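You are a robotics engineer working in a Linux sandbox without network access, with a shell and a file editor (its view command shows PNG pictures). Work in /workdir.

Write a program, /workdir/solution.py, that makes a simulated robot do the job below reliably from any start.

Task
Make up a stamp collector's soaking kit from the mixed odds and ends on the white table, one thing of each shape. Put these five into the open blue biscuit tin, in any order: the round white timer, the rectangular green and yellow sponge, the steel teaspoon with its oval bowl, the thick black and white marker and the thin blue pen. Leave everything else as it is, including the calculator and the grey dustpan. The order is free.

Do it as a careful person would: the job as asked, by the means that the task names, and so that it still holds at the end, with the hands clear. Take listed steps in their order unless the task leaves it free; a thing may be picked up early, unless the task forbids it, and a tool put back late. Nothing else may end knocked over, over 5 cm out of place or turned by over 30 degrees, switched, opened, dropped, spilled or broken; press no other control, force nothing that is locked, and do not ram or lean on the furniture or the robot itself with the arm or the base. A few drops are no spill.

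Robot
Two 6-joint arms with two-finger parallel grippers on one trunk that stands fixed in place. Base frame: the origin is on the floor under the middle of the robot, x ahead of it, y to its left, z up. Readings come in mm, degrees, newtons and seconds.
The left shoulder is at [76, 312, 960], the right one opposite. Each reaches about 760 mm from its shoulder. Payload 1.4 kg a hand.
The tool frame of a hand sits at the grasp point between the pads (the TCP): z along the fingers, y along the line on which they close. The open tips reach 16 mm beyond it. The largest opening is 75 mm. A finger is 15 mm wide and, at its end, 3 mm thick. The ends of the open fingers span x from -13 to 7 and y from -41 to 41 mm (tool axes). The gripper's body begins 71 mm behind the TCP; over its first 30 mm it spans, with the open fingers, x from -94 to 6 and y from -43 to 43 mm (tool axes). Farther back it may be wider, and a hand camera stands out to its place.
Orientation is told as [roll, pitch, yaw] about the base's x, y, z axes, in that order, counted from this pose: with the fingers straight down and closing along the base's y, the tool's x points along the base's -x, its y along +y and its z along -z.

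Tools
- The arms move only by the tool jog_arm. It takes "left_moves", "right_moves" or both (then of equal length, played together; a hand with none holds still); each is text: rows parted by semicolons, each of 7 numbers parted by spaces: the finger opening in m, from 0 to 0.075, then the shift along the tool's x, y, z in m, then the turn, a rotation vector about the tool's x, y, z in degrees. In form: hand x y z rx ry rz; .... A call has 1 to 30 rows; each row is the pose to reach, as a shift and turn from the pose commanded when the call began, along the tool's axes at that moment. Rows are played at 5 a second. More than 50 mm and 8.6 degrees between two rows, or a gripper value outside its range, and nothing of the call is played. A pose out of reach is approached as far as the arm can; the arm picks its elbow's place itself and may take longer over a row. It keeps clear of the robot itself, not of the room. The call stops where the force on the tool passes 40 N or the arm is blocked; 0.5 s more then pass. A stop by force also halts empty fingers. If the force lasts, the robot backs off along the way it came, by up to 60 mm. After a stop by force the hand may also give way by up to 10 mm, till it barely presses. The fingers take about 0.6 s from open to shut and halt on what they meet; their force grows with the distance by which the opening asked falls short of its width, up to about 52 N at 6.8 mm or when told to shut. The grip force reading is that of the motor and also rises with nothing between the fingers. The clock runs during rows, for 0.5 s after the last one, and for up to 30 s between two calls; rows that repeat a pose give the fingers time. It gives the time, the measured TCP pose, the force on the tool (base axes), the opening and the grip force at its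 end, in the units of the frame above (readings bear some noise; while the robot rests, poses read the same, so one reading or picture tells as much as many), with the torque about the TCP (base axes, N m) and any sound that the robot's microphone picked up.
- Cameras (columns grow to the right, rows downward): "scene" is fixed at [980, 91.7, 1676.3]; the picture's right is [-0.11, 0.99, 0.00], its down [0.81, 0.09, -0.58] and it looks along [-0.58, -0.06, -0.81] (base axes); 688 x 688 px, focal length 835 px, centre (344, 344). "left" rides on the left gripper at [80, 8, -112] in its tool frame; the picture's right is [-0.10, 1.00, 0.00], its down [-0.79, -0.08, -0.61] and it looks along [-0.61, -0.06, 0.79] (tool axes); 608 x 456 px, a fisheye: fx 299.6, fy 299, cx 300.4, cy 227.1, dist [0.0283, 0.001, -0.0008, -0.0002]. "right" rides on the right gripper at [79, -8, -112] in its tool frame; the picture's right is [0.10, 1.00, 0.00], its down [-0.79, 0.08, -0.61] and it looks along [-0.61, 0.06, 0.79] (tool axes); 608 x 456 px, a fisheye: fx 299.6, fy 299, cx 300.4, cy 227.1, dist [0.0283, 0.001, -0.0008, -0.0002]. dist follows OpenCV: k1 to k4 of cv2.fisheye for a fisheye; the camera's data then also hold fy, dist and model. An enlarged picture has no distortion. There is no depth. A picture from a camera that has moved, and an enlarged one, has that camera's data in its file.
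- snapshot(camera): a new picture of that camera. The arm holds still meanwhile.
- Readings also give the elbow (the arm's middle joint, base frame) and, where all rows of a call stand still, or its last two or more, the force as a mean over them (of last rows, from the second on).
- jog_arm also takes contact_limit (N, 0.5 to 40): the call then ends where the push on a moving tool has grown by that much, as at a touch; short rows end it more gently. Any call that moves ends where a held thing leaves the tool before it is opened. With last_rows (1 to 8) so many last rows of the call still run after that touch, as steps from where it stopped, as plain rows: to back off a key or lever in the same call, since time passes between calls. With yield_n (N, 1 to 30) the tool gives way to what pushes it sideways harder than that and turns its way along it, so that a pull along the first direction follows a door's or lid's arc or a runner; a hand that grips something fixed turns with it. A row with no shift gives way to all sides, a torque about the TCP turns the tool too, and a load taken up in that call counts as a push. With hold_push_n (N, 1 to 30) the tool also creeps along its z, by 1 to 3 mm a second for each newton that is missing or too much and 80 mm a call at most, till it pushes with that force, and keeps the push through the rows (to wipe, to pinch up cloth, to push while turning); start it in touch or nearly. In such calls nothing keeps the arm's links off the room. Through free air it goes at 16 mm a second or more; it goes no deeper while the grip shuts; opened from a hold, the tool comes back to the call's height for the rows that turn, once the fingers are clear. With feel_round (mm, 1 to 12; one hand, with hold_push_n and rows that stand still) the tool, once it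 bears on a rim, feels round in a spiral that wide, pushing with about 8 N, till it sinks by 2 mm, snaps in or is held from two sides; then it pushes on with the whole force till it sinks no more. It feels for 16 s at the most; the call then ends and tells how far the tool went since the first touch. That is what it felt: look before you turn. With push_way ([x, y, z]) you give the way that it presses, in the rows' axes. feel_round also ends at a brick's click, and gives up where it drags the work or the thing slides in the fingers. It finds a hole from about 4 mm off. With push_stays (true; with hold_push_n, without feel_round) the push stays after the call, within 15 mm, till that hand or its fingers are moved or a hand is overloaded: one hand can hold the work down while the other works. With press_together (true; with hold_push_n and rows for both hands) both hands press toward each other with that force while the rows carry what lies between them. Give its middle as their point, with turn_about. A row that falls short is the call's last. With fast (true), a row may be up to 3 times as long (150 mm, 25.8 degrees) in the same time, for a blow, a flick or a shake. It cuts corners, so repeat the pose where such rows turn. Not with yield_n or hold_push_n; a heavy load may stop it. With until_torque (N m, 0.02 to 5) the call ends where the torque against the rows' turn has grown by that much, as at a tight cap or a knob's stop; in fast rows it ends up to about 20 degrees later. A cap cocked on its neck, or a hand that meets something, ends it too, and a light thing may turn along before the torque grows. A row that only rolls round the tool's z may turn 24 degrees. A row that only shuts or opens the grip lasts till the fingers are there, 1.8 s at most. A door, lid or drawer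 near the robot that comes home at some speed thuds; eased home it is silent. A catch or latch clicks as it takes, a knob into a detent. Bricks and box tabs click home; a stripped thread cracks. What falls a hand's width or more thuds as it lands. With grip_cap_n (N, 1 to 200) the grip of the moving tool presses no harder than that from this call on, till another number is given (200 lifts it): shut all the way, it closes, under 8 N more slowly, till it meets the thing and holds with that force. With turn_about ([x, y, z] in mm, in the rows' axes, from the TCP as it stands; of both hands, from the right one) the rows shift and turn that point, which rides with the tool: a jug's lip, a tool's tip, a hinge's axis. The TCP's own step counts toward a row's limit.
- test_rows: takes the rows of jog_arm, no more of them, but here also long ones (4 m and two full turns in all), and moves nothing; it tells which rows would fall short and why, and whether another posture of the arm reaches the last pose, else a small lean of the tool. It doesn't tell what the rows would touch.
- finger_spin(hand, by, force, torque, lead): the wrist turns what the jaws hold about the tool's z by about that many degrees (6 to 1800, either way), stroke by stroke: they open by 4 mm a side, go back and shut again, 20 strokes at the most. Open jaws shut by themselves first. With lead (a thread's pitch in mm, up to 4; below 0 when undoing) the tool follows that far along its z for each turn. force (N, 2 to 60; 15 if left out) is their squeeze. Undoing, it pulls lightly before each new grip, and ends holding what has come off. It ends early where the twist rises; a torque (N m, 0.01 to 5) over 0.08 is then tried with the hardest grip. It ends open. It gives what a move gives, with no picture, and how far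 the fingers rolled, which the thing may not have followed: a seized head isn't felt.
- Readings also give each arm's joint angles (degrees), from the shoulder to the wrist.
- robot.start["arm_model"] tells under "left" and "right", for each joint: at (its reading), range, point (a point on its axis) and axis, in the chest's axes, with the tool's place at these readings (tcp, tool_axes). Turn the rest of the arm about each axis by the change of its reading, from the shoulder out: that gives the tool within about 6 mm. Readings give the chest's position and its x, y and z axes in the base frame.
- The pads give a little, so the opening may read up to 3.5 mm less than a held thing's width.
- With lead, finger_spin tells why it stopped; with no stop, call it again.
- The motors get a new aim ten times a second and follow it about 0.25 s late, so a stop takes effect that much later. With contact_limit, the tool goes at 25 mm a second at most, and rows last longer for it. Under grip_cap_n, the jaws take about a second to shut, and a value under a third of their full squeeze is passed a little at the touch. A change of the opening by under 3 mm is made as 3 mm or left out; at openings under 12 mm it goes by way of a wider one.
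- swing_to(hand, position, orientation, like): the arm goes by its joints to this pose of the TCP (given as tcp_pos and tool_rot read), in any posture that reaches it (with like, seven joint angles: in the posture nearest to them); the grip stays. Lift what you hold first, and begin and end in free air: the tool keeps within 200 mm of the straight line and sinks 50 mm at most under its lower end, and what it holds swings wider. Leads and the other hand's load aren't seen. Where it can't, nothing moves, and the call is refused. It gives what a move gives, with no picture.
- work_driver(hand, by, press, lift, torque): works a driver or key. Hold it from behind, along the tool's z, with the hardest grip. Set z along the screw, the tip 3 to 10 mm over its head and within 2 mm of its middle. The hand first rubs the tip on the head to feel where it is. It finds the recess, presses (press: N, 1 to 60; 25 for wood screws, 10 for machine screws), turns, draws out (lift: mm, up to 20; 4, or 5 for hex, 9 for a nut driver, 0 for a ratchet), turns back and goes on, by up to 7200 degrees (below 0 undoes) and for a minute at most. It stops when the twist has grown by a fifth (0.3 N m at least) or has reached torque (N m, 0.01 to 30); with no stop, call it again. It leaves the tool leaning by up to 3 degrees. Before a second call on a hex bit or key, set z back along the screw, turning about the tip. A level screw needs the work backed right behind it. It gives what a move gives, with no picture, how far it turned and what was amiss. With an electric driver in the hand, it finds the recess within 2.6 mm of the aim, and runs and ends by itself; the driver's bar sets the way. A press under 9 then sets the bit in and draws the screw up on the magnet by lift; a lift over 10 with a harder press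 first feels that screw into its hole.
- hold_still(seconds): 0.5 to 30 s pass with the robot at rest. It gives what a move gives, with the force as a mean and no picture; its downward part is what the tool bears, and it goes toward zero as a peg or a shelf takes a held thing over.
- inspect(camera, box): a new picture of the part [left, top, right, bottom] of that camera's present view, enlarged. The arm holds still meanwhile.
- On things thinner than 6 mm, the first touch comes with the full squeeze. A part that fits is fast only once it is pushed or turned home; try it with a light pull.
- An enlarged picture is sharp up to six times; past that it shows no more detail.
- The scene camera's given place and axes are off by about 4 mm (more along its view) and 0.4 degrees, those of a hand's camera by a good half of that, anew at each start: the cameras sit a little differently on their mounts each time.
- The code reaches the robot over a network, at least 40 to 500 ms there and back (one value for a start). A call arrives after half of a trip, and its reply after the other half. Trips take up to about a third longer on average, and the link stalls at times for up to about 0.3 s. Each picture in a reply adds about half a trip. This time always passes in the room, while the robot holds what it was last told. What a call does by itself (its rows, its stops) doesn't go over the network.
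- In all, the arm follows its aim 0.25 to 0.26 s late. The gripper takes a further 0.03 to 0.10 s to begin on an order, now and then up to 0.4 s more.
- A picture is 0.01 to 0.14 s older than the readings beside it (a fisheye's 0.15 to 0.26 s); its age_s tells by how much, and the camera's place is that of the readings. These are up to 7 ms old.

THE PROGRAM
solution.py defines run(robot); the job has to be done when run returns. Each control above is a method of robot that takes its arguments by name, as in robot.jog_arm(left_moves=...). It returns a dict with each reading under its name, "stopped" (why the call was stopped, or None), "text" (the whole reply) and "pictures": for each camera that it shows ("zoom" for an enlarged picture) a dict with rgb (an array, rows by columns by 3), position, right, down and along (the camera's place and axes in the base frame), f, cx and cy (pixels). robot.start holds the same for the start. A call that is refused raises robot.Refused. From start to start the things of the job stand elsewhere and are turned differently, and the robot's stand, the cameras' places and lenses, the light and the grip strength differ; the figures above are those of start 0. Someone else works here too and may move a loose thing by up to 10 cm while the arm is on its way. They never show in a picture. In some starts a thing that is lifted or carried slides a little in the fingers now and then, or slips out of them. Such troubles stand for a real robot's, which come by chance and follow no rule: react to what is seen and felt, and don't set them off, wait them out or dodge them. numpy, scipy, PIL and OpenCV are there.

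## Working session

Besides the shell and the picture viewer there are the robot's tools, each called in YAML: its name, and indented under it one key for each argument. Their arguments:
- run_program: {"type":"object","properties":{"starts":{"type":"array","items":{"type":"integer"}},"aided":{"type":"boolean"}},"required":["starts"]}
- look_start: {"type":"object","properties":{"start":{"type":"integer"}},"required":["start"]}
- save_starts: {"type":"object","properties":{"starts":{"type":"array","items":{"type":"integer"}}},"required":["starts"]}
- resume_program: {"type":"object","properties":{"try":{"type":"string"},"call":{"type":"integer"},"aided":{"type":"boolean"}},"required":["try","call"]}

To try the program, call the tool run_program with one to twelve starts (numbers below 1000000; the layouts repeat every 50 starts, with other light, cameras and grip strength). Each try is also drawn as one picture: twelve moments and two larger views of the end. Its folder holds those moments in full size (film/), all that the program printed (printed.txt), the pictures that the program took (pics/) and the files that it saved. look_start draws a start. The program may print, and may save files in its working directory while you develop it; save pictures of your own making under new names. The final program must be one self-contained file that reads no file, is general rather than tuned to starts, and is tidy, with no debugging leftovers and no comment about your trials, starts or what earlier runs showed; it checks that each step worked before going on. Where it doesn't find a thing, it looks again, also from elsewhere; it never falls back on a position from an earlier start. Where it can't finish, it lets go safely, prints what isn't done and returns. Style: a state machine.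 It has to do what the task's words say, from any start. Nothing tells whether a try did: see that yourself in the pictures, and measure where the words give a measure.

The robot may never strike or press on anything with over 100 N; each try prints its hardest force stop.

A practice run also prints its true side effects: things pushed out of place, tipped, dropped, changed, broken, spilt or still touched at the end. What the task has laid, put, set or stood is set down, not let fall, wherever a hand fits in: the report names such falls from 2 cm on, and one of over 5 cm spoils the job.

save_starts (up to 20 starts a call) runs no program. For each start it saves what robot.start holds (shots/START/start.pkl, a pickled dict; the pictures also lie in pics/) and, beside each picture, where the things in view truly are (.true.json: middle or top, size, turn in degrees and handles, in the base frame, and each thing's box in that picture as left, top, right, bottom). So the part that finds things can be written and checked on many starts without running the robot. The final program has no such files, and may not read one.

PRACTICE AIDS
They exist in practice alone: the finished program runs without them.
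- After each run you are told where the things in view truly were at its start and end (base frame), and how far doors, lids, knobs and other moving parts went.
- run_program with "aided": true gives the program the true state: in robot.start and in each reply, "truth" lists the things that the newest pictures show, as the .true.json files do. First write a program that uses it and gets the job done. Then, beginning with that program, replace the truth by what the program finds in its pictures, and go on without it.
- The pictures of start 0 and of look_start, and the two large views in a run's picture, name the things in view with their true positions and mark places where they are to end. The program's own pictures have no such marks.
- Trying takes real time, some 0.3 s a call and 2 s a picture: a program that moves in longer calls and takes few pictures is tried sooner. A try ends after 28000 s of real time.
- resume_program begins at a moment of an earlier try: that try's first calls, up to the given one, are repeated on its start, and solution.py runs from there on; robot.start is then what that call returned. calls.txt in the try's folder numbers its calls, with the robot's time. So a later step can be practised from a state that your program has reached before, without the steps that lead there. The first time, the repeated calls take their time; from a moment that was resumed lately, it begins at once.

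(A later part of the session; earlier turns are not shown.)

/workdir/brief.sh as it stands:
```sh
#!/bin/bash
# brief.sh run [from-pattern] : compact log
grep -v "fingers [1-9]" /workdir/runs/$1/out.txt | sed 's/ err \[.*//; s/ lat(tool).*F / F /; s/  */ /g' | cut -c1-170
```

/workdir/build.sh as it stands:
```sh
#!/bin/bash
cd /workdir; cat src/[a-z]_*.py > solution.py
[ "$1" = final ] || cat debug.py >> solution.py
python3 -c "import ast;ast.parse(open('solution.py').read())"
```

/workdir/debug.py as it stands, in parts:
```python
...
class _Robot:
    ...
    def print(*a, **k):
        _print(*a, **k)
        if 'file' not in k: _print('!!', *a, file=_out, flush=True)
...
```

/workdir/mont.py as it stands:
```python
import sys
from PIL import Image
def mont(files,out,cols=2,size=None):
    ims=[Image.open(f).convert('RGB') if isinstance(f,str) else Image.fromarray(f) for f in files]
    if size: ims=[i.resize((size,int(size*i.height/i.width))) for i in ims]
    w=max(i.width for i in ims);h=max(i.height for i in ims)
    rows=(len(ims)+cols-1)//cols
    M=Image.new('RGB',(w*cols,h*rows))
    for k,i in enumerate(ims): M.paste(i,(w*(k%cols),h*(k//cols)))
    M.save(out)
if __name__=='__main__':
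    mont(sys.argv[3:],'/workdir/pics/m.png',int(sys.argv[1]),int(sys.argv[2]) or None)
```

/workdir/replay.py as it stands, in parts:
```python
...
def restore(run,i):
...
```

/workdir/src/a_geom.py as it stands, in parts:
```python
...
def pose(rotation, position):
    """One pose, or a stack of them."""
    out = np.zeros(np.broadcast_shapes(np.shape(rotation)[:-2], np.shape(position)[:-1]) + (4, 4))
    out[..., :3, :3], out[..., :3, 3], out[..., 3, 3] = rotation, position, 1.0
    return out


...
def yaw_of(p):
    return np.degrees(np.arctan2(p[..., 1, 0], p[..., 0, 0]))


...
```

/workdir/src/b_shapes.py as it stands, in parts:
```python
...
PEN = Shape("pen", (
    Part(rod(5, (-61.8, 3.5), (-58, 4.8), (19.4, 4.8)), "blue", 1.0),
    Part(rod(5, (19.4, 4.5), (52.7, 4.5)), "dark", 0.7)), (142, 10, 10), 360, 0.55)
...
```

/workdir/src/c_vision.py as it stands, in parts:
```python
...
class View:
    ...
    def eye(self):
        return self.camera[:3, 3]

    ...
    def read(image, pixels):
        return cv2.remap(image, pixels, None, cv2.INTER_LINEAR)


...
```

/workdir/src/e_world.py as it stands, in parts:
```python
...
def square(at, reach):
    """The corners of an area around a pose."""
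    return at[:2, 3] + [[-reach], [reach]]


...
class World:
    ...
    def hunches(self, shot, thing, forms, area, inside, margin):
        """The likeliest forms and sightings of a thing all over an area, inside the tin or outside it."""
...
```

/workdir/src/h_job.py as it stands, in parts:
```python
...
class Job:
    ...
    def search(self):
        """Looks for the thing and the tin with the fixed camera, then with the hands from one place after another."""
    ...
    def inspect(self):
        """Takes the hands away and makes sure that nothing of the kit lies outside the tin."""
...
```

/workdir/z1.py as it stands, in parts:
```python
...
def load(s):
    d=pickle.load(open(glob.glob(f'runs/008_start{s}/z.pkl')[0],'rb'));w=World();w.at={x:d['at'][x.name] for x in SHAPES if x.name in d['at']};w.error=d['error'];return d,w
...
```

View /workdir/pics/m.png

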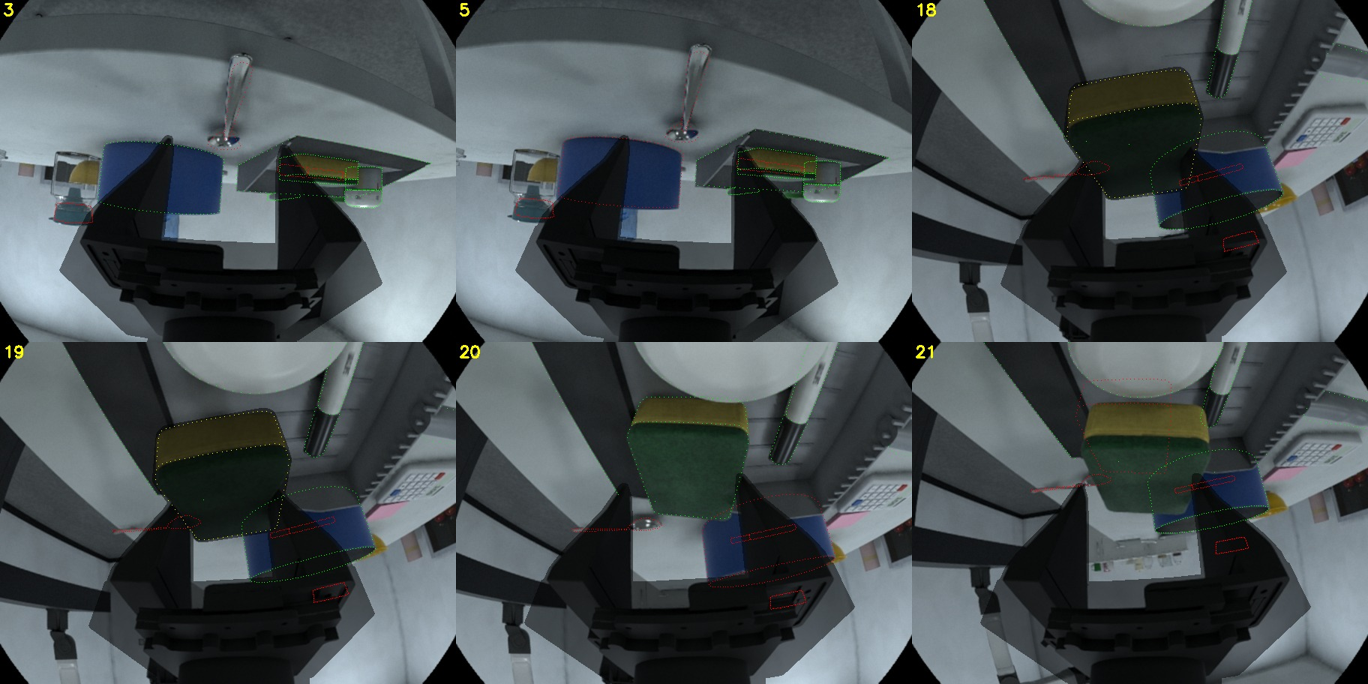

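```bash
cd /workdir && d=runs/020_start105; python3 - <<'EOF'
import pickle,cv2,numpy as np
S=pickle.load(open('runs/020_start105/shots.pkl','rb'))
ims=[]
for i in (17,20,21,22):
    im=S[i]['picture']['rgb'][...,::-1]; ims.append(np.clip(255*(im/255.)**.65,0,255).astype('u1'))
    print(i,S[i]['told'][:3,3].round(), S[i]['at'].get('sponge',np.eye(4))[:3,3].round())
sc=S[23]['picture']['rgb'][...,::-1]
top=np.vstack([np.hstack(ims[:2]),np.hstack(ims[2:])])
cv2.imwrite('pics/m.png',top)
EOF
sed -n 108,137p $d/calls.txt | tr '\n' ';'
```

```text
17 [570.  84. 817.] [571.  78. 751.]
20 [566.  88. 813.] [572.  77. 754.]
21 [575. 112. 853.] [575.  77. 762.]
22 [576. 113. 895.] [0. 0. 0.]
108 176.9 s snapshot;109 178.7 s jog_arm;110 179.9 s jog_arm;111 181.0 s jog_arm;112 182.0 s jog_arm;113 183.1 s jog_arm;114 184.2 s jog_arm;115 185.2 s jog_arm;116 186.7 s jog_arm;117 188.8 s jog_arm;118 189.8 s jog_arm;119 191.1 s jog_arm;120 191.5 s snapshot;121 196.0 s jog_arm;122 197.5 s jog_arm;123 197.8 s snapshot;124 199.3 s inspect;125 200.0 s inspect;126 200.7 s inspect;127 206.2 s inspect;128 206.9 s inspect;129 207.6 s inspect;130 209.2 s jog_arm;131 210.5 s jog_arm;132 212.5 s jog_arm;133 213.8 s jog_arm;134 214.2 s snapshot;135 219.7 s inspect;136 220.3 s inspect;137 221.0 s inspect;
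```

View /workdir/pics/m.png

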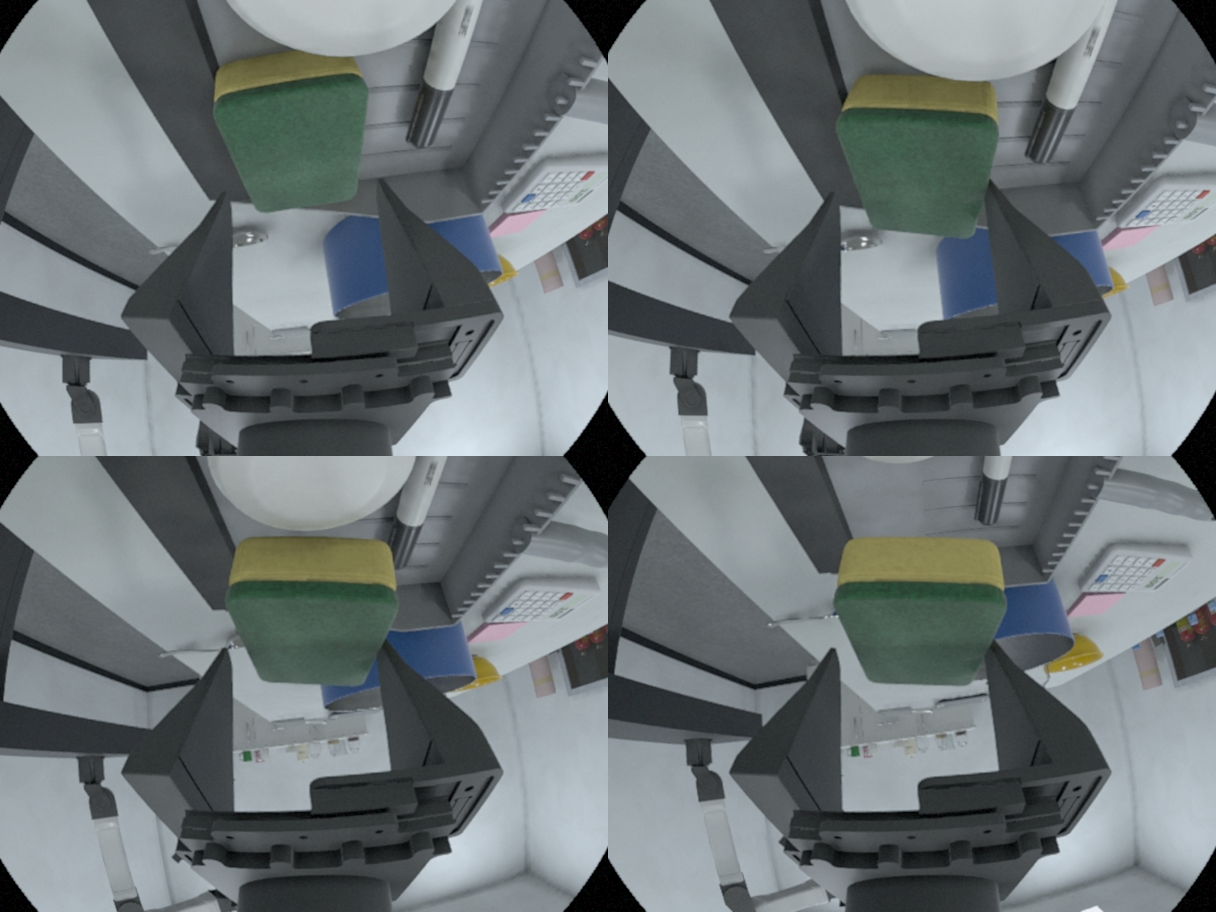

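```bash
cd /workdir && cat > stat_app.py <<'EOF'
import glob, re, sys, pickle, numpy as np
rows=[]
for d in sorted(glob.glob('runs/0*_start*')):
    if int(d[5:8]) < int(sys.argv[1]): continue
    try: L = open(d+'/out.txt').read().split('\n'); S = pickle.load(open(d+'/shots.pkl','rb'))
    except Exception: continue
    st=None
    for l in L:
        m=re.match(r'\[\d+\] (\w+) (\w+)', l)
        if m: st=m.groups()
        m=re.search(r'look#(\d+)', l)
        if m and st and st[0] in('APPROACH','AIM') and st[1]==sys.argv[2]:
            s=S[int(m.group(1))]; z=(s['told']@s['mount'])[2,3]-750
            k=re.search(r'([+-])'+sys.argv[2][:4]+r'\*?([\d.]+)/', l)
            if k: rows.append((z,st[0],k.group(1),float(k.group(2)),d[5:]))
for lo,hi in ((0,70),(70,85),(85,100),(100,120),(120,140),(140,400)):
    r=[x for x in rows if lo<=x[0]<hi]
    if r: print(lo,hi,len(r),'missed',sum(x[2]=='-' for x in r),'match pct',np.percentile([x[3] for x in r],[0,20,50]).round(2),[(x[4],x[1][:2]) for x in r if x[2]=='-'])
EOF
python3 stat_app.py 13 teaspoon; python3 stat_app.py 13 pen;  python3 stat_app.py 13 marker; python3 stat_app.py 13 sponge; python3 stat_app.py 13 timer
```

```text
0 70 16 missed 8 match pct [0.4  0.48 0.55] [('013_start20', 'AP'), ('015_start59', 'AI'), ('016_start70', 'AP'), ('020_start105', 'AP'), ('020_start105', 'AP'), ('020_start105', 'AP'), ('020_start105', 'AP'), ('020_start120', 'AP')]
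70 85 26 missed 1 match pct [0.43 0.54 0.62] [('015_start59', 'AI')]
85 100 25 missed 0 match pct [0.57 0.64 0.77] []
100 120 36 missed 1 match pct [0.39 0.67 0.71] [('014_start56', 'AP')]
120 140 20 missed 0 match pct [0.6  0.72 0.81] []
140 400 18 missed 0 match pct [0.66 0.75 0.78] []
0 70 15 missed 0 match pct [0.52 0.61 0.73] []
70 85 18 missed 0 match pct [0.72 0.78 0.84] []
85 100 31 missed 0 match pct [0.5  0.91 0.95] []
100 120 39 missed 0 match pct [0.94 0.95 0.96] []
120 140 15 missed 0 match pct [0.86 0.96 0.97] []
140 400 2 missed 0 match pct [0.97 0.97 0.98] []
0 70 13 missed 1 match pct [0.56 0.64 0.7 ] [('020_start120', 'AI')]
70 85 25 missed 1 match pct [0.31 0.69 0.81] [('016_start70', 'AP')]
85 100 30 missed 1 match pct [0.6  0.7  0.74] [('020_start120', 'AP')]
100 120 48 missed 0 match pct [0.65 0.73 0.88] []
120 140 62 missed 0 match pct [0.72 0.81 0.86] []
140 400 88 missed 0 match pct [0.79 0.9  0.94] []
70 85 9 missed 0 match pct [0.64 0.67 0.7 ] []
85 100 12 missed 0 match pct [0.72 0.76 0.77] []
100 120 60 missed 2 match pct [0.   0.77 0.86] [('014_start62', 'AI'), ('020_start120', 'AP')]
120 140 153 missed 1 match pct [0.43 0.91 0.95] [('020_start105', 'AP')]
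140 400 141 missed 0 match pct [0.88 0.97 0.99] []
100 120 21 missed 0 match pct [0.83 0.88 0.91] []
120 140 34 missed 0 match pct [0.78 0.87 0.9 ] []
140 400 191 missed 0 match pct [0.73 0.87 0.91] []
```

```bash
cd /workdir && ./brief.sh 020_start101 | awk '/GRIP pen/{f=1} /CHOOSE/{if(f)exit} f' | cut -c1-170; echo; ./brief.sh 020_start123 | grep -B4 -A5 "^!! grip" | cut -c1-170
```

```text
[51] GRIP pen
 lower 1/6 9/6 1/4 3/4 5/4 -0/2 0/2 0/2 -> left -2.7 F [5.1, -0.3, 4.5]
 fingers 0.0 -> 11.3 force 26.1 moved [0.5 1. 0.1]
 held [-0.3 -0. -1.4 -0.2 -0.7 0.1] match 0.67 shown 0.57 n 9 gap 11.3
 look#13 right +bisc0.80/0.3
[63] CARRY pen
 held [ 0.1 0.7 0.2 0.4 -0.3 0.2] match 0.70 shown 0.57 n 9 gap 11.3
 look#14 right +bisc0.79/0.6 +spon0.84/0.8 +time0.89/0.7 +mark0.59/0.7 +dust0.66/0.7 +teas0.47/0.7
 place cost 0.4 fall 0 [ 2. -22. 0.] xyz [ 621. -133. 771.] post [35. 2. 2.] slack 44
[66] SET_DOWN pen
 lower -0/0 12/16 3/16 15/16 8/16 23/16 12/16 14/16 13/12 2/7 2/6 2/5 -0/4 0/4 0/4 -2/-18 -> left 11.6 F [-7.6, -2.0, 1.7]
[86] VERIFY pen
 reloc pen [ 596. -108. 754.] was [ 620. -135. 754.] 0.93/0.8 
 look#15 right +bisc0.68/0.7 +spon0.81/0.8 +time0.83/0.7 +mark0.72/0.7 +pen0.93/0.8 +dust0.70/0.6 +teas0.87/0.7

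[255] GRIP timer
 lower 10/16 17/16 15/15 8/9 6/6 5/4 6/4 -> left -2.8 F [-14.4, 4.6, 1.7]
 fingers 0.0 -> 61.5 force 27.5 moved [1. 2. 0.3]
 STOP stopped in row 5 (left hand): the held thing left the tool; the commanded pose is now the measured one | time_s: 350.4 left_tcp_pos: [584.2, 155.4, 843.4] left_tool
!! grip, timer: the left arm was stopped: stopped in row 5 (left hand): the held thing left the tool; the commanded pose is now the measured one
[264] RECOVER timer
 fingers 0.0 -> 7.5 force 0.1 moved [-0.5 -0.7 -0.5]
 reloc timer [576. 157. 752.] was None 0.95/1.0 
 look#38 left +bisc0.77/0.8 +dust0.74/0.8 +time0.96/1.0 -time*0.64/1.0
[270] CHOOSE timer
--
[280] GRIP timer
 lower 14/16 14/16 16/15 8/8 10/5 1/4 0/3 7/2 -> left -5.2 F [-3.2, 1.2, 0.7]
 fingers 0.0 -> 61.2 force 27.5 moved [ 0. -0.1 0.1]
 STOP stopped in row 5 (left hand): the held thing left the tool; the commanded pose is now the measured one | time_s: 380.2 left_tcp_pos: [568.9, 159.4, 844.3] left_tool
!! grip, timer: the left arm was stopped: stopped in row 5 (left hand): the held thing left the tool; the commanded pose is now the measured one
[290] RECOVER timer
 fingers 0.0 -> 13.3 force 0.1 moved [-0.1 0. -0.2]
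 reloc timer [563. 160. 755.] was None 0.94/1.0 
 look#41 left +bisc0.79/0.6 +dust0.63/0.9 +time0.94/1.0 -time*0.66/1.0
[296] CHOOSE timer
```

```bash
cd /workdir && grep -H "left the tool" runs/0{0,1,2}*_start*/out.txt | grep "!!" | grep -v "016_start.*sponge" | sed 's/runs\///; s/\/out.txt:!!//; s/the .* arm was stopped: stopped//; s/: the held.*//' ; d=runs/020_start101; python3 - <<'EOF'
import pickle,cv2,numpy as np
S=pickle.load(open('runs/020_start101/shots.pkl','rb'))
ims=[np.clip(255*(cv2.imread('runs/020_start101/look%03d.jpg'%i)/255.)**.65,0,255).astype('u1') for i in (12,13,14,15)]
cv2.imwrite('pics/m.png',np.vstack([np.hstack(ims[:2]),np.hstack(ims[2:])]))
EOF
grep -A6 "SET_DOWN pen" $d/out.txt | cut -c1-250;  grep  "grip pen" $d/out.txt
```

```text
009_start3 grip, timer:  in row 5 (right hand)
010_start20 carry, timer:  in row 5 (left hand)
010_start20 carry, marker:  in row 10 (left hand)
010_start9 grip, timer:  in row 5 (left hand)
013_start5 grip, timer:  in row 4 (right hand)
013_start9 grip, timer:  in row 2 (left hand)
014_start51 grip, marker:  in row 2 (right hand)
014_start51 recover, marker:  in row 1 (right hand)
014_start53 grip, timer:  in row 5 (left hand)
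014_start58 grip, teaspoon:  in row 6 (right hand)
014_start58 grip, teaspoon:  in row 5 (right hand)
014_start58 grip, marker:  in row 1 (left hand)
015_start58 grip, teaspoon:  in row 6 (right hand)
016_start70 grip, marker:  in row 2 (left hand)
018_start74 carry, timer:  in row 6 (left hand)
018_start79 grip, marker:  in row 2 (left hand)
018_start79 grip, marker:  in row 4 (left hand)
020_start105 grip, timer:  in row 5 (right hand)
020_start110 grip, timer:  in row 1 (left hand)
020_start123 grip, timer:  in row 5 (left hand)
020_start123 grip, timer:  in row 5 (left hand)
[66] SET_DOWN pen
   lower -0/0 12/16 3/16 15/16 8/16 23/16 12/16 14/16 13/12 2/7 2/6 2/5 -0/4 0/4 0/4 -2/-18 -> left 11.6 lat(tool) [ 4.3 -0.4 -3. ] rot [-0.1  1.8  0.1] F [-7.6, -2.0, 1.7]
   fingers 23 -> 23.0 force 0.0 moved [3.2 1.4 2.3]
   fingers 75.0 -> 74.5 force 0.0 moved [-0.  -0.3  0.8]
[86] VERIFY pen
   reloc pen [ 596. -108.  754.] was [ 620. -135.  754.] 0.93/0.8 
   look#15 right +bisc0.68/0.7 +spon0.81/0.8 +time0.83/0.7 +mark0.72/0.7 +pen0.93/0.8 +dust0.70/0.6 +teas0.87/0.7 err [-0.9  2.   1.6 -2.1 -4.5 -4.6] 
   grip pen right cost 0.3 TIN xyz [ 619. -397.  767.] post [28.  2.  3.] slack 38 bank 0 open 34
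   grip pen right cost 0.4 TIN xyz [ 653. -327.  766.] post [34. -3. -5.] slack 29 bank 0 open 34
```

View /workdir/pics/m.png

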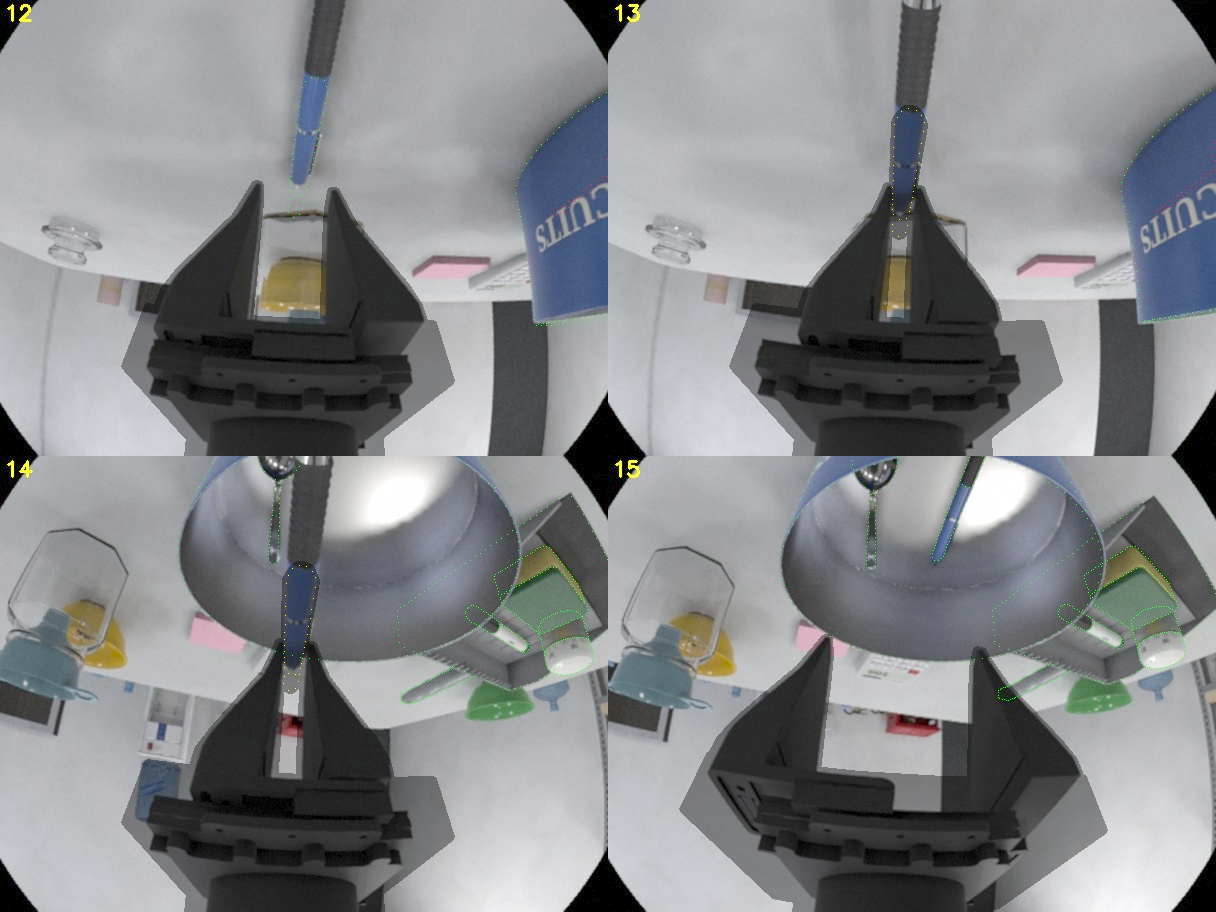

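```bash
cd /workdir && cat > solution.py <<'EOF'
import numpy as np, cv2
from scipy.spatial.transform import Rotation
def run(robot):
    n = [0]
    def where(tag):
        r = robot.snapshot(camera="right"); h = robot.hold_still(seconds=0.5)
        s = robot.inspect(camera="scene", box=[170, 270, 370, 470])
        cv2.imwrite("x%d.png" % n[0], np.hstack([r["pictures"]["right"]["rgb"], cv2.resize(s["pictures"]["zoom"]["rgb"], (456, 456))])[..., ::-1]); n[0] += 1
        print(tag, h["right_tcp_pos"], h["right_tool_rot"], h["right_finger_gap"], h["right_force"], [(t["name"], t.get("centre"), t.get("size")) for t in r["truth"] + s["truth"] if t["name"] in ("pen", "biscuit tin")][:3])
        return Rotation.from_euler("xyz", h["right_tool_rot"], degrees=True).as_matrix() @ np.diag([-1., 1, -1])
    R = where("down")
    robot.jog_arm(right_moves="0.023 0 0 0 0 0 0;0.023 0 0 0 0 0 0")
    where("open")
    up = R.T @ [0, 0, 0.007]
    for _ in range(2):
        robot.jog_arm(right_moves=";".join("0.023 %.4f %.4f %.4f 0 0 0" % tuple(k * up) for k in (1, 2, 3, 4, 5)))
        where("up")
EOF
sed -n 80,87p runs/020_start101/calls.txt
```

```text
80 104.9 s jog_arm
81 105.7 s jog_arm
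82 106.5 s jog_arm
83 108.4 s jog_arm
84 110.2 s jog_arm
85 111.8 s jog_arm
86 113.2 s jog_arm
87 113.3 s snapshot
```

resume_program:
  try: "020_start101"
  call: 82
  aided: true

```text
start 101: the program ran to its end; ended at 117 s after 15 calls; force stops 0; side effects: pen was let fall 4 cm into its place; picture: runs/021_start101/film.png
truly, at the start (base frame, mm): kitchen timer middle [590.0, 199.0, 771.0], turned -90.0 degrees; biscuit tin top [622.0, -109.0, 754.0], turned -8.0 degrees; sponge middle [573.0, 94.0, 770.0]; marker pen middle [650.0, 139.0, 763.0], turned -90.0 degrees; teaspoon middle [426.0, -134.0, 757.0], turned -94.0 degrees; pen middle [629.0, -389.0, 755.0], turned 176.0 degrees; biscuit tin middle [622.0, -109.0, 792.0], turned -8.0 degrees
truly, at the end (base frame, mm): kitchen timer middle [590.0, 199.0, 771.0], turned -90.0 degrees; biscuit tin top [615.0, -108.0, 754.0], turned -9.0 degrees; sponge middle [573.0, 94.0, 770.0]; marker pen middle [650.0, 139.0, 763.0], turned -90.0 degrees; teaspoon middle [630.0, -156.0, 761.0], turned -162.0 degrees; pen middle [600.0, -125.0, 759.0], turned -168.0 degrees; biscuit tin middle [615.0, -108.0, 792.0], turned -9.0 degrees; glass jar middle [777.0, -324.0, 806.0], turned -95.0 degrees; funnel middle [777.0, -320.0, 856.0], turned -90.0 degrees; sticky notes middle [870.0, -150.0, 755.0], turned -90.0 degrees; dustpan middle [668.0, 139.0, 782.0], turned 180.0 degrees; calculator middle [880.0, -31.0, 760.0], turned -90.0 degrees; dial middle [590.0, 199.0, 802.0], turned to 0.0 degrees (shut 0.0, open 355.0); bowl middle [902.0, -335.0, 779.0], turned -90.0 degrees
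truly, parts that move: dial turns from 0 (shut) to 355 (open) degrees: 0 at the start, 0 to 0 on the way, 0 at the end
down [622.9, -128.5, 787.5] [1.4, -34.7, 17.6] 9.0 [-5.3, -0.9, 1.1] [('biscuit tin', None, [143.0, 143.0]), ('pen', [591.0, -143.0, 798.0], [142.0, 12.0, 10.0]), ('biscuit tin', [615.0, -108.0, 792.0], [196.0, 196.0, 85.0])]
open [623.2, -127.6, 788.5] [1.3, -34.8, 17.7] 23.0 [-0.8, -0.3, -0.7] [('biscuit tin', None, [143.0, 143.0]), ('pen', [603.0, -124.0, 759.0], [142.0, 12.0, 10.0]), ('biscuit tin', [615.0, -108.0, 792.0], [196.0, 196.0, 85.0])]
up [604.6, -133.6, 791.7] [1.4, -33.7, 17.7] 23.0 [1.8, 0.9, -1.6] [('biscuit tin', None, [143.0, 143.0]), ('pen', [600.0, -125.0, 759.0], [142.0, 12.0, 10.0]), ('biscuit tin', [615.0, -108.0, 792.0], [196.0, 196.0, 85.0])]
up [604.7, -133.5, 827.6] [1.4, -33.7, 17.7] 23.0 [-0.5, -0.4, -2.8] [('biscuit tin', None, [143.0, 143.0]), ('pen', [600.0, -125.0, 759.0], [142.0, 12.0, 10.0]), ('biscuit tin', [615.0, -108.0, 792.0], [196.0, 196.0, 85.0])]
```

```bash
cd /workdir && python3 - <<'EOF'
import cv2,numpy as np
ims=[np.clip(255*(cv2.imread('runs/021_start101/x%d.png'%i)/255.)**.65,0,255).astype('u1') for i in (0,1)]
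cv2.imwrite('pics/m.png',np.vstack(ims))
import pickle
S=pickle.load(open('runs/020_start101/shots.pkl','rb'))
np.set_printoptions(suppress=True,precision=2)
for i in (12,13,14,15): print(i, S[i]['told'][:3,3], S[i]['held'][:3] if S[i]['load'] else '', S[i]['at']['biscuit tin'][:3,3], S[i]['at'].get('pen',np.eye(4))[:3,3])
EOF
```

```text
12 [ 656.18 -327.25  789.67]  [ 617.28 -113.53  750.21] [ 658.33 -327.6   749.45]
13 [ 658.29 -324.97  790.92] [[-0.83  0.02 -0.56  5.27]
 [ 0.02  1.    0.01 -0.68]
 [ 0.56 -0.01 -0.83 16.11]] [ 617.24 -113.22  750.06] [0. 0. 0.]
14 [ 624.93 -131.69  894.16] [[-0.82  0.02 -0.57  5.71]
 [ 0.02  1.    0.01 -0.95]
 [ 0.57 -0.   -0.82 16.27]] [ 617.43 -113.25  750.16] [0. 0. 0.]
15 [ 605.92 -133.79  896.3 ]  [ 616.74 -112.37  750.12] [ 620.3  -134.82  754.  ]
```

View /workdir/pics/m.png

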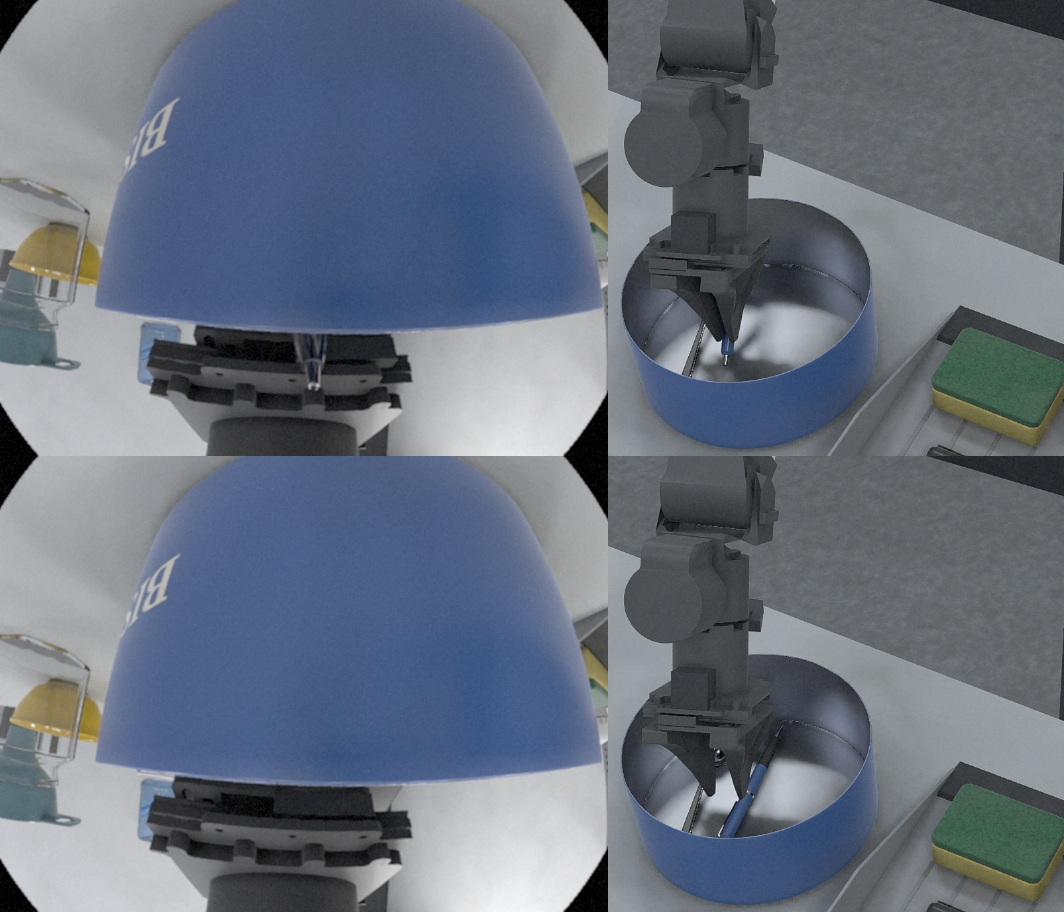

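```bash
cd /workdir && ./build.sh; ./brief.sh 020_start101 | awk '/APPROACH pen/{f=1} /GRIP pen/{if(f)exit} f' | cut -c1-170; cat replay.py; cat lib.py
```

```text
[41] APPROACH pen
 reloc pen [ 658. -327. 748.] was [ 627. -398. 750.] 0.94/0.7 
 look#10 right +bisc0.64/0.3 +pen0.96/0.7
[44] CHOOSE pen
 grip pen right cost 0.4 TIN xyz [ 653. -327. 766.] post [34. -3. -5.] slack 29 bank 0 open 34
[44] APPROACH pen
 look#11 right +bisc0.69/0.3 +pen0.50/1.0
[46] AIM pen
 lower -0/0 1/3 -0/2 7/2 -> left -5.0 F [9.2, -0.7, -0.3]
 look#12 right +bisc0.69/0.3 +pen0.53/1.0
from lib import *
BY={s.name:s for s in SHAPES}
def restore(run,i):
    s=pickle.load(open(f'runs/{run}/shots.pkl','rb'))[i] if isinstance(run,str) else run[i]
    w=World();w.at={BY[k]:v.copy() for k,v in s['at'].items()};w.error={k:v.copy() for k,v in s['error'].items()};w.covariance=s['cov'].copy();w.bare=s['bare'].copy()
    for k,i in s.get('form',{}).items(): w.form[BY[k]]=((BY[k],)+OTHER_FORMS.get(BY[k],()))[i]
    w.touched={BY[k] for k in s.get('touched',())}
    v=View(s['picture'])
    if s['camera']!='scene': v=v.seen_from(s['mount']);v.open=s['open'].astype('f4')
    return w,Shot(s['camera'],v,s['told'],s['mount'],None),s
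import glob,pickle,json,time,sys
for f in sorted(glob.glob('/workdir/src/[a-z]_*.py')): exec(compile(open(f).read(),f,'exec'))
np.set_printoptions(suppress=True,linewidth=200,precision=1)
NAMES={'biscuit tin':TIN,'kitchen timer':TIMER,'sponge':SPONGE,'marker pen':MARKER,'pen':PEN,'teaspoon':SPOON,'dustpan':PAN,'funnel':FUNNEL}
def truth_poses(things):
    T={}
    for t in things:
        s=NAMES.get(t['name'])
        if s is None: continue
        c=t.get('centre',t.get('top'))
        if s is SPONGE:
            k=np.array(t['corners']); e=k[1]-k[0]
            if np.linalg.norm(e)<75: e=k[2]-k[1]
            T[s]=flat_pose(c[0],c[1],t['top_z']-32,np.degrees(np.arctan2(e[1],e[0])))
        elif s is PAN:
            y=t['yaw']+180; T[s]=flat_pose(c[0]-18*np.cos(np.radians(y)),c[1]-18*np.sin(np.radians(y)),750,y)
        elif s in (TIN,FUNNEL): T[s]=flat_pose(c[0],c[1],750,0)
        else: T[s]=flat_pose(c[0],c[1],{MARKER:c[2]-10,TIMER:c[2]-17}.get(s,t['foot_top_z'][0]),t['yaw'])@pose(np.eye(3),[0,1.2 if s in(MARKER,PEN) else 0,0])
    return T
def start_truth(s):
    th=[]
    for c in ['left','right','scene']: th+=json.load(open(f'/workdir/shots/{s}/pics/000_{c}.true.json'))['things']
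    T=truth_poses(th)
    if PAN not in T: T[PAN]=flat_pose(T[MARKER][0,3]-1.2,T[MARKER][1,3],750,0)
    return T
def draw(im,view,shape,at,col=(255,0,0),k=1):
    for part,p,n in outlines(shape,at,view.eye,3.0):
        for u,v in view.project(p): cv2.circle(im,(int(round((u+.5)*k-.5)),int(round((v+.5)*k-.5))),0,col,-1)

def read_pose(reply, side):
    return pose(turn("xyz", reply[f"{side}_tool_rot"]) @ FINGERS_DOWN, reply[f"{side}_tcp_pos"])
def hand_shot0(st,h,pic=None,off=None):
    v=View(pic or st['pictures'][h]);rd=read_pose(st,h);m=inverse(rd)@v.camera;g=st[h+'_finger_gap']
    if off is None: off=finger_offset(v.seen_from(m),g)
    m=shifted(m,-off);v=v.seen_from(m)
    for b in hand_bodies(g): v.block(b)
    return Shot(h,v,rd,m,None)
def scene_shot(p):
    v=View(p);return Shot('scene',v,v.camera,np.eye(4),None)
def body(s,at): return s.points(at)
```

```bash
cd /workdir && cat > t.py <<'EOF'
from replay import *
S=pickle.load(open('runs/020_start101/shots.pkl','rb'))
for i in (10,11,12):
    w,shot,s=restore(S,i)
    print(i,'before',w.at[PEN][:3,3],yaw_of(w.at[PEN]))
    for f,g in w.hunches(shot,PEN,(PEN,),square(w.at[PEN],110),False,-.3): print('   ',g.pose[:3,3],'%.0f  %.2f %.2f'%(yaw_of(g.pose),g.match,g.shown))
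EOF
python3 t.py; python3 mont.py 2 608 runs/020_start101/look010.jpg runs/020_start101/look011.jpg
```

```text
10 before [ 634.7 -398.9  749.8] 173.17349356400905
    [ 611.8 -332.5  747.2] 173  0.95 0.96
    [ 656.4 -339.5  748.8] -8  0.90 0.71
    [ 536.8 -324.4  749.8] -7  0.44 0.52
    [ 536.8 -324.4  749.8] -7  0.44 0.52
    [ 688.9 -345.1  749.4] -9  0.25 0.55
    [ 689.2 -344.9  749.3] -9  0.25 0.55
11 before [ 657.9 -327.5  749.5] -8.118957493318062
    [ 612.2 -314.5  748.2] 171  0.97 0.88
    [ 660.  -321.7  750.2] -9  0.44 1.00
    [ 562.4 -306.8  749.2] 171  0.54 0.41
12 before [ 658.3 -327.6  749.5] -8.507279023676958
    [ 608.4 -318.3  747.4] 172  0.99 0.83
    [ 655.8 -325.2  749.1] -8  0.47 1.00
    [ 686.8 -334.9  749.8] -14  0.33 1.00
```

View /workdir/pics/m.png

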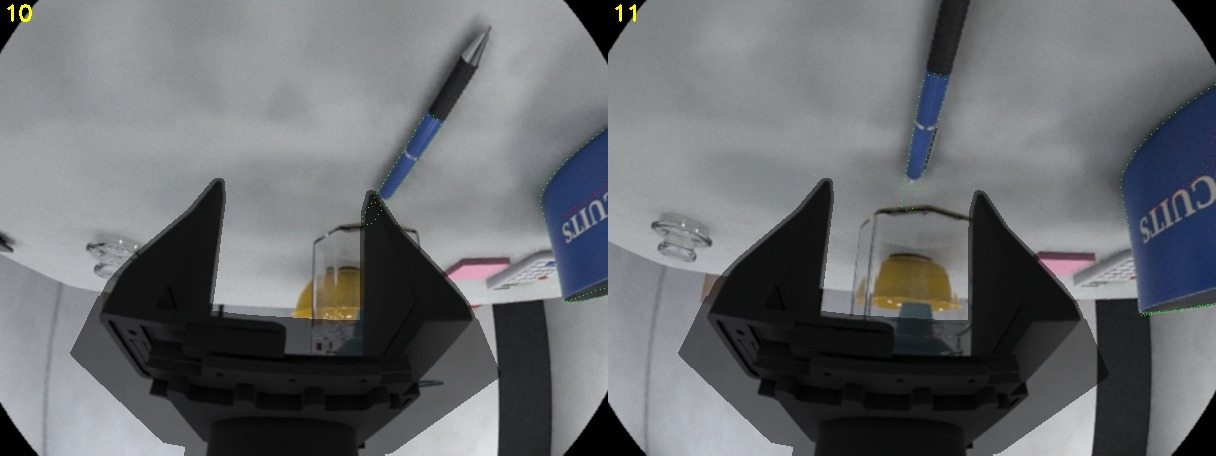

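```bash
cd /workdir && cat > t.py <<'EOF'
import glob,re,numpy as np,collections
D=collections.defaultdict(list)
for d in sorted(glob.glob('runs/0*_start*')):
    if int(d[5:8])<14: continue
    try: L=open(d+'/out.txt').read().split('\n')
    except Exception: continue
    for i,l in enumerate(L):
        m=re.match(r'\[\d+\] SET_DOWN (\w+)',l)
        if m and 'lower' in L[i+1]:
            D[m.group(1),'RELAY' not in L[i-1]].append((float(re.search(r'left (\S+)',L[i+1]).group(1)),d[5:]))
for k,v in sorted(D.items()):
    v.sort(); print(k,len(v),np.percentile([x[0] for x in v],[5,50,90]).round(1),[x for x in v if x[0]>6])
EOF
python3 t.py; ./brief.sh 020_start109 | awk '/GRIP sponge/{f=1} f' | grep -v "^ fingers" | cut -c1-160 | head -130
```

```text
('marker', False) 49 [-2.9  0.   2.6] [(7.8, '014_start58'), (8.6, '015_start55')]
('marker', True) 51 [-1.5  0.8  2.5] [(9.9, '015_start51')]
('pen', True) 52 [-2.7  0.1  2.8] [(6.1, '014_start60'), (11.6, '020_start101')]
('sponge', False) 35 [-6.4 -3.1  6.7] [(6.3, '015_start58'), (6.9, '020_start123'), (8.1, '015_start67'), (11.1, '015_start59'), (11.9, '014_start58')]
('sponge', True) 46 [-6.3 -1.4  0.4] []
('teaspoon', True) 52 [-3.1 -0.6  2.5] []
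('timer', False) 46 [-3.4 -0.3  5.6] [(6.3, '014_start60'), (28.3, '014_start51'), (28.7, '014_start51'), (32.3, '014_start50'), (33.5, '014_start50')]
('timer', True) 52 [-5.4 -2.6  0.7] [(10.6, '015_start58')]
[94] GRIP sponge
 lower 3/13 11/11 5/7 9/5 4/3 -> left -0.3 F [-4.1, 0.1, 1.0]
 held [0. 0. 0. 0. 0. 0.] match 0.04 shown 0.54 n 11 gap 26.0
 look#16 left +bisc0.45/0.5 +time0.91/0.5 +mark0.88/0.4 +dust0.89/0.4
[103] CARRY sponge
 held [0. 0. 0. 0. 0. 0.] match 0.05 shown 0.71 n 11 gap 26.0
 look#17 left +time0.96/1.0 +mark0.66/0.9 +dust0.80/0.8
 place cost 0.3 fall 0 RELAY xyz [434. -82. 773.] post [23. 25. 45.] slack 46
[108] SET_DOWN sponge
 lower 18/0 2/5 -0/5 1/5 0/4 2/4 5/4 6/4 0/4 3/4 0/2 -0/2 0/2 -> left -5.5 F [-2.1, 3.8, 2.1]
[126] VERIFY sponge
 reloc sponge FORM(np.int64(94), np.int64(30), np.int64(64)) [471. -87. 749.] was [466. -84. 750.] 0.97/0.6 
 look#18 left +bisc0.98/0.5 -spon0.29/0.7 +time0.98/1.0 +mark0.58/0.7 +dust0.95/0.4 +spon*0.97/0.6 -spon*0.31/0.8
[127] CHOOSE sponge
 grip sponge right cost 0.7 TIN xyz [466. -87. 796.] post [ 36. -19. -25.] slack 169 bank -0 open 60
[129] APPROACH sponge
 look#19 right +bisc0.95/0.8 +spon*0.97/0.8 +time0.96/1.0 +mark0.63/0.9 +dust0.79/0.7
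[132] AIM sponge
 lower 3/0 2/6 6/5 5/4 1/2 -> left 0.4 F [-2.0, 0.6, 3.0]
 look#20 right +bisc0.95/0.6 +spon*0.93/1.0 +time0.95/1.0 +mark0.60/0.9 +dust0.82/0.7
[138] GRIP sponge
 lower 16/16 10/11 7/7 5/4 4/4 2/2 -> left -0.3 F [0.2, 0.8, 2.8]
 held [-0.3 0.5 0.3 0.1 -0.6 -0.8] match 0.94 shown 0.69 n 15 gap 27.0
 look#21 right +bisc0.84/0.4 +time0.96/1.0 +mark0.59/0.9 +dust0.76/0.9
[148] CARRY sponge
 held [ 0.1 -0. 0.3 -0.7 -0.2 -0.7] match 0.96 shown 0.68 n 15 gap 27.0
 look#22 right +bisc1.00/0.3 +time0.95/1.0 +mark0.89/1.0 +pen0.95/0.5 +dust0.66/0.7 -teas0.03/0.6
 place cost 2.3 fall 4 [-6. 46. 0.] xyz [646. -60. 802.] post [41. 4. -7.] slack 29
[152] SET_DOWN sponge
 lower 24/16 20/16 19/16 13/16 6/16 9/16 14/13 10/7 1/4 6/4 5/2 -> left -3.6 F [9.8, 2.5, 0.3]
[167] VERIFY sponge
 look#23 right +bisc0.84/0.4 -spon*0.28/0.5 +time0.94/1.0 +mark0.94/1.0 +pen0.85/0.4 +dust0.51/0.7 -teas0.04/0.4
 look#24 scene +bisc0.79/1.0 -spon*0.21/0.7 -time0.01/1.0 +mark0.50/1.0 +pen0.74/1.0 +dust0.61/0.9 -teas0.38/0.8 -spon0.21/1.0 -spon*0.26/0.9
[169] CHOOSE sponge
 SOUND ['heard: thud']
 grip marker left cost 5.3 RELAY xyz [667. 169. 773.] post [ 33. -2. -77.] slack 22 bank 32 open 38
[170] APPROACH marker
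 look#25 left +bisc0.82/0.5 +time0.89/1.0 +mark0.97/1.0 +dust0.85/0.7
[172] AIM marker
 lower 4/0 8/16 14/16 21/16 10/16 20/15 6/7 1/4 2/4 9/4 -> left -0.9 F [-8.8, 2.6, 1.0]
 reloc marker [718. 191. 752.] was [675. 167. 751.] 0.80/0.9 zoom
 look#26 left +time0.92/0.9 +mark0.80/0.9 +dust0.88/0.5
!! aim, marker: it has moved
[184] RECOVER marker
 look#27 left +bisc0.89/0.5 -spon*0.00/0.0 +time1.00/1.0 +mark0.89/0.8 +dust0.88/0.8
[190] CHOOSE marker
 grip timer left cost 0.3 RELAY xyz [610. 227. 776.] post [28. 0. 0.] slack 21 bank 0 open 75
[190] APPROACH timer
 look#28 left +bisc0.88/0.7 +time0.90/1.0 +mark0.68/0.8 +dust0.74/0.7
[192] AIM timer
 lower 17/7 -> left 0.3 F [-3.5, 1.0, -1.3]
 look#29 left +bisc0.85/0.7 +time0.90/1.0 +mark0.60/0.6 +dust0.75/0.8
[194] GRIP timer
 lower 3/16 12/16 20/16 8/11 6/8 9/5 7/4 -> left -2.6 F [-13.6, 1.6, 1.4]
 held [ 0.2 -0.9 -0.3 0.5 -0.1 1.9] match 0.92 shown 0.63 n 7 gap 61.1
 look#30 left +bisc0.93/0.7 +dust0.98/0.4
[205] CARRY timer
 held [ 0.2 0.1 -0.3 -0.1 -0.1 0.3] match 0.81 shown 0.63 n 7 gap 61.1
 look#31 left +bisc0.91/0.3 -mark0.48/0.3 +dust0.91/0.4
 place cost 0.3 fall 0 RELAY xyz [472. -27. 775.] post [17. 22. 50.] slack 31
[208] SET_DOWN timer
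 lower 9/0 3/12 10/10 9/7 2/4 4/4 2/4 -0/4 -> left -0.2 F [-0.9, -0.2, 1.5]
[221] VERIFY timer
 look#32 left -bisc0.73/0.5 +time0.89/1.0 +dust0.86/0.6
[222] CHOOSE timer
 grip marker left cost 11.3 RELAY xyz [708. 197. 774.] post [ 39. -23. -83.] slack 15 bank 36 open 22
[222] APPROACH marker
 look#33 left -bisc0.49/0.6 +mark0.91/1.0 -dust0.48/0.7
[226] AIM marker
 lower 12/0 -5/9 6/11 7/8 8/6 4/4 4/2 -> left -2.0 F [-1.2, 0.5, 1.7]
 look#34 left +time0.99/0.5 +mark0.80/0.8 +dust0.73/0.6
 look#35 left +time0.93/0.5 +mark0.73/0.9 +dust0.72/0.6
 look#36 left +time0.97/0.5 +mark0.73/0.8 +dust0.73/0.6
[238] GRIP marker
 lower -1/9 8/10 11/7 4/4 1/4 1/4 -> left -1.2 F [-6.2, 1.1, 2.0]
 held [0. 0. 0. 0. 0. 0.] match 0.59 shown 0.68 n 9 gap 15.5
 look#37 left +time0.99/0.5 -dust0.43/0.6
[248] CARRY marker
 held [ 0.2 -0.7 0.8 5.3 0.1 3.5] match 0.65 shown 0.71 n 9 gap 15.5
 look#38 left +bisc0.94/0.7 +time0.90/1.0 +dust0.78/0.5
 place cost 0.5 fall 0 RELAY xyz [403. 114. 772.] post [20. 19. 42.] slack 176
[252] SET_DOWN marker
 lower 6/0 0/8 9/7 4/4 1/4 0/4 0/4 -0/-6 -> left 5.1 F [-3.1, 2.4, 3.4]
[265] VERIFY marker
 look#39 left +bisc0.93/0.3 +time0.90/1.0 +mark0.91/1.0 -dust1.00/0.2
[266] CHOOSE marker
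 grip marker right cost 0.8 TIN xyz [399. 113. 766.] post [ 31. -27. -36.] slack 105 bank 0 open 38
[268] APPROACH marker
 look#40 right +bisc0.97/0.6 +time0.80/1.0 +mark0.73/1.0 +dust0.56/0.6
[272] AIM marker
 lower -1/0 -> left -0.4 F [0.0, -0.6, 1.4]
 look#41 right +bisc0.98/0.7 +time0.82/1.0 +mark0.73/1.0 +dust0.60/0.7
 look#42 right +bisc0.98/0.9 +time0.85/1.0 +mark0.60/1.0 +dust0.67/0.6
[276] GRIP marker
 lower 11/11 4/7 3/5 6/4 0/4 2/4 0/4 -> left 1.0 F [-0.1, -0.4, 4.5]
 held [0. 0. 0. 0. 0. 0.] match 0.43 shown 0.67 n 9 gap 15.8
 look#43 right +bisc0.97/0.9 +time0.86/1.0 +dust0.98/0.5
[287] CARRY marker
 held [0. 0. 0. 0. 0. 0.] match 0.42 shown 0.67 n 9 gap 15.8
 look#44 right +bisc0.89/0.5 -spon*0.00/0.0 +pen0.99/0.7 +dust0.74/0.6 -teas0.25/0.7
 place cost 3.7 fall 11 [ 6. -30. 0.] xyz [ 680. -130. 781.] post [40. 2. 2.] slack 19
[291] SET_DOWN marker
 lower 4/0 26/16 26/16 7/16 12/14 0/9 9/9 4/6 6/4 -1/4 3/4 -1/2 1/2 -0/2 -> left 1.8 F [3.8, 1.2, -0.1]
[309] VERIFY marker
 reloc pen [ 661. -102. 758.] was [ 673. -122. 753.] 0.98/0.8 
 look#45 right +bisc0.86/0.6 -spon*0.00/0.0 +mark0.90/0.7 +pen0.98/0.8 +dust0.76/0.6 -teas0.28/0.6
[310] CHOOSE marker
 grip timer right cost 0.4 TIN xyz [471. -35. 772.] post [34. 0. 0.] slack 148 bank 0 open 75
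[310] APPROACH timer
 look#46 right +bisc0.95/0.7 +time0.87/1.0 +dust0.71/0.9
[312] AIM timer
 lower 1/0 -0/8 7/8 6/5 5/4 0/3 4/2 -> left -1.2 F [1.1, 0.7, 1.0]
 look#47 right +bisc0.95/0.7 +time0.89/1.0 +dust0.75/0.8
[320] GRIP timer
 lower 16/16 15/16 12/13 10/8 4/4 5/4 -> left 0.3 F [-1.5, -0.9, 2.3]
 held [ 0.1 -0.3 -0.1 0.2 -0.1 1.8] match 0.77 shown 0.64 n 7 gap 61.4
 look#48 right +bisc0.95/0.8 +dust0.99/0.3
[330] CARRY timer
 held [ 0. -0.3 -0. -0.8 0.1 0.8] match 0.75 shown 0.64 n 7 gap 61.4
 look#49 right +bisc0.63/0.7 -spon*0.00/0.0 +mark0.89/0.7 +pen0.94/0.8 +dust0.80/0.6 -teas0.30/0.6
 place cost 23.8 fall 19 [-22. -14. 0.] xyz [ 648. -126. 798.] post [33. 4. 14.] slack 19
[334] SET_DOWN timer
 lower 31/16 13/16 13/15 2/10 6/9 5/7 6/5 6/4 -> left -0.2 F [8.3, 2.6, -1.9]
[346] VERIFY timer
 reloc timer [ 656. -125. 769.] was [ 655. -123. 754.] 0.73/0.9 
 look#50 right +bisc0.72/0.8 -spon*0.00/0.0 +time0.73/0.9 +dust0.84/0.6 -teas0.51/0.5 -mark0.39/0.6 -pen0.45/0.5
[347] CHOOSE timer
[347] INSPECT timer
 reloc sponge FORM(np.int64(94), np.int64(30), np.int64(64)) [ 493. -379. 751.] was [647. -53. 754.] 0.85/1.0 zoom
 look#51 right +bisc0.97/0.8 +spon*0.85/1.0 +dust0.81/0.8 -spon0.31/0.6 -spon*0.47/0.4 -time0.41/1.0 -time*0.60/1.0 -mark0.39/1.0 -pen0.16/0.9 -teas0.39/1.0
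```

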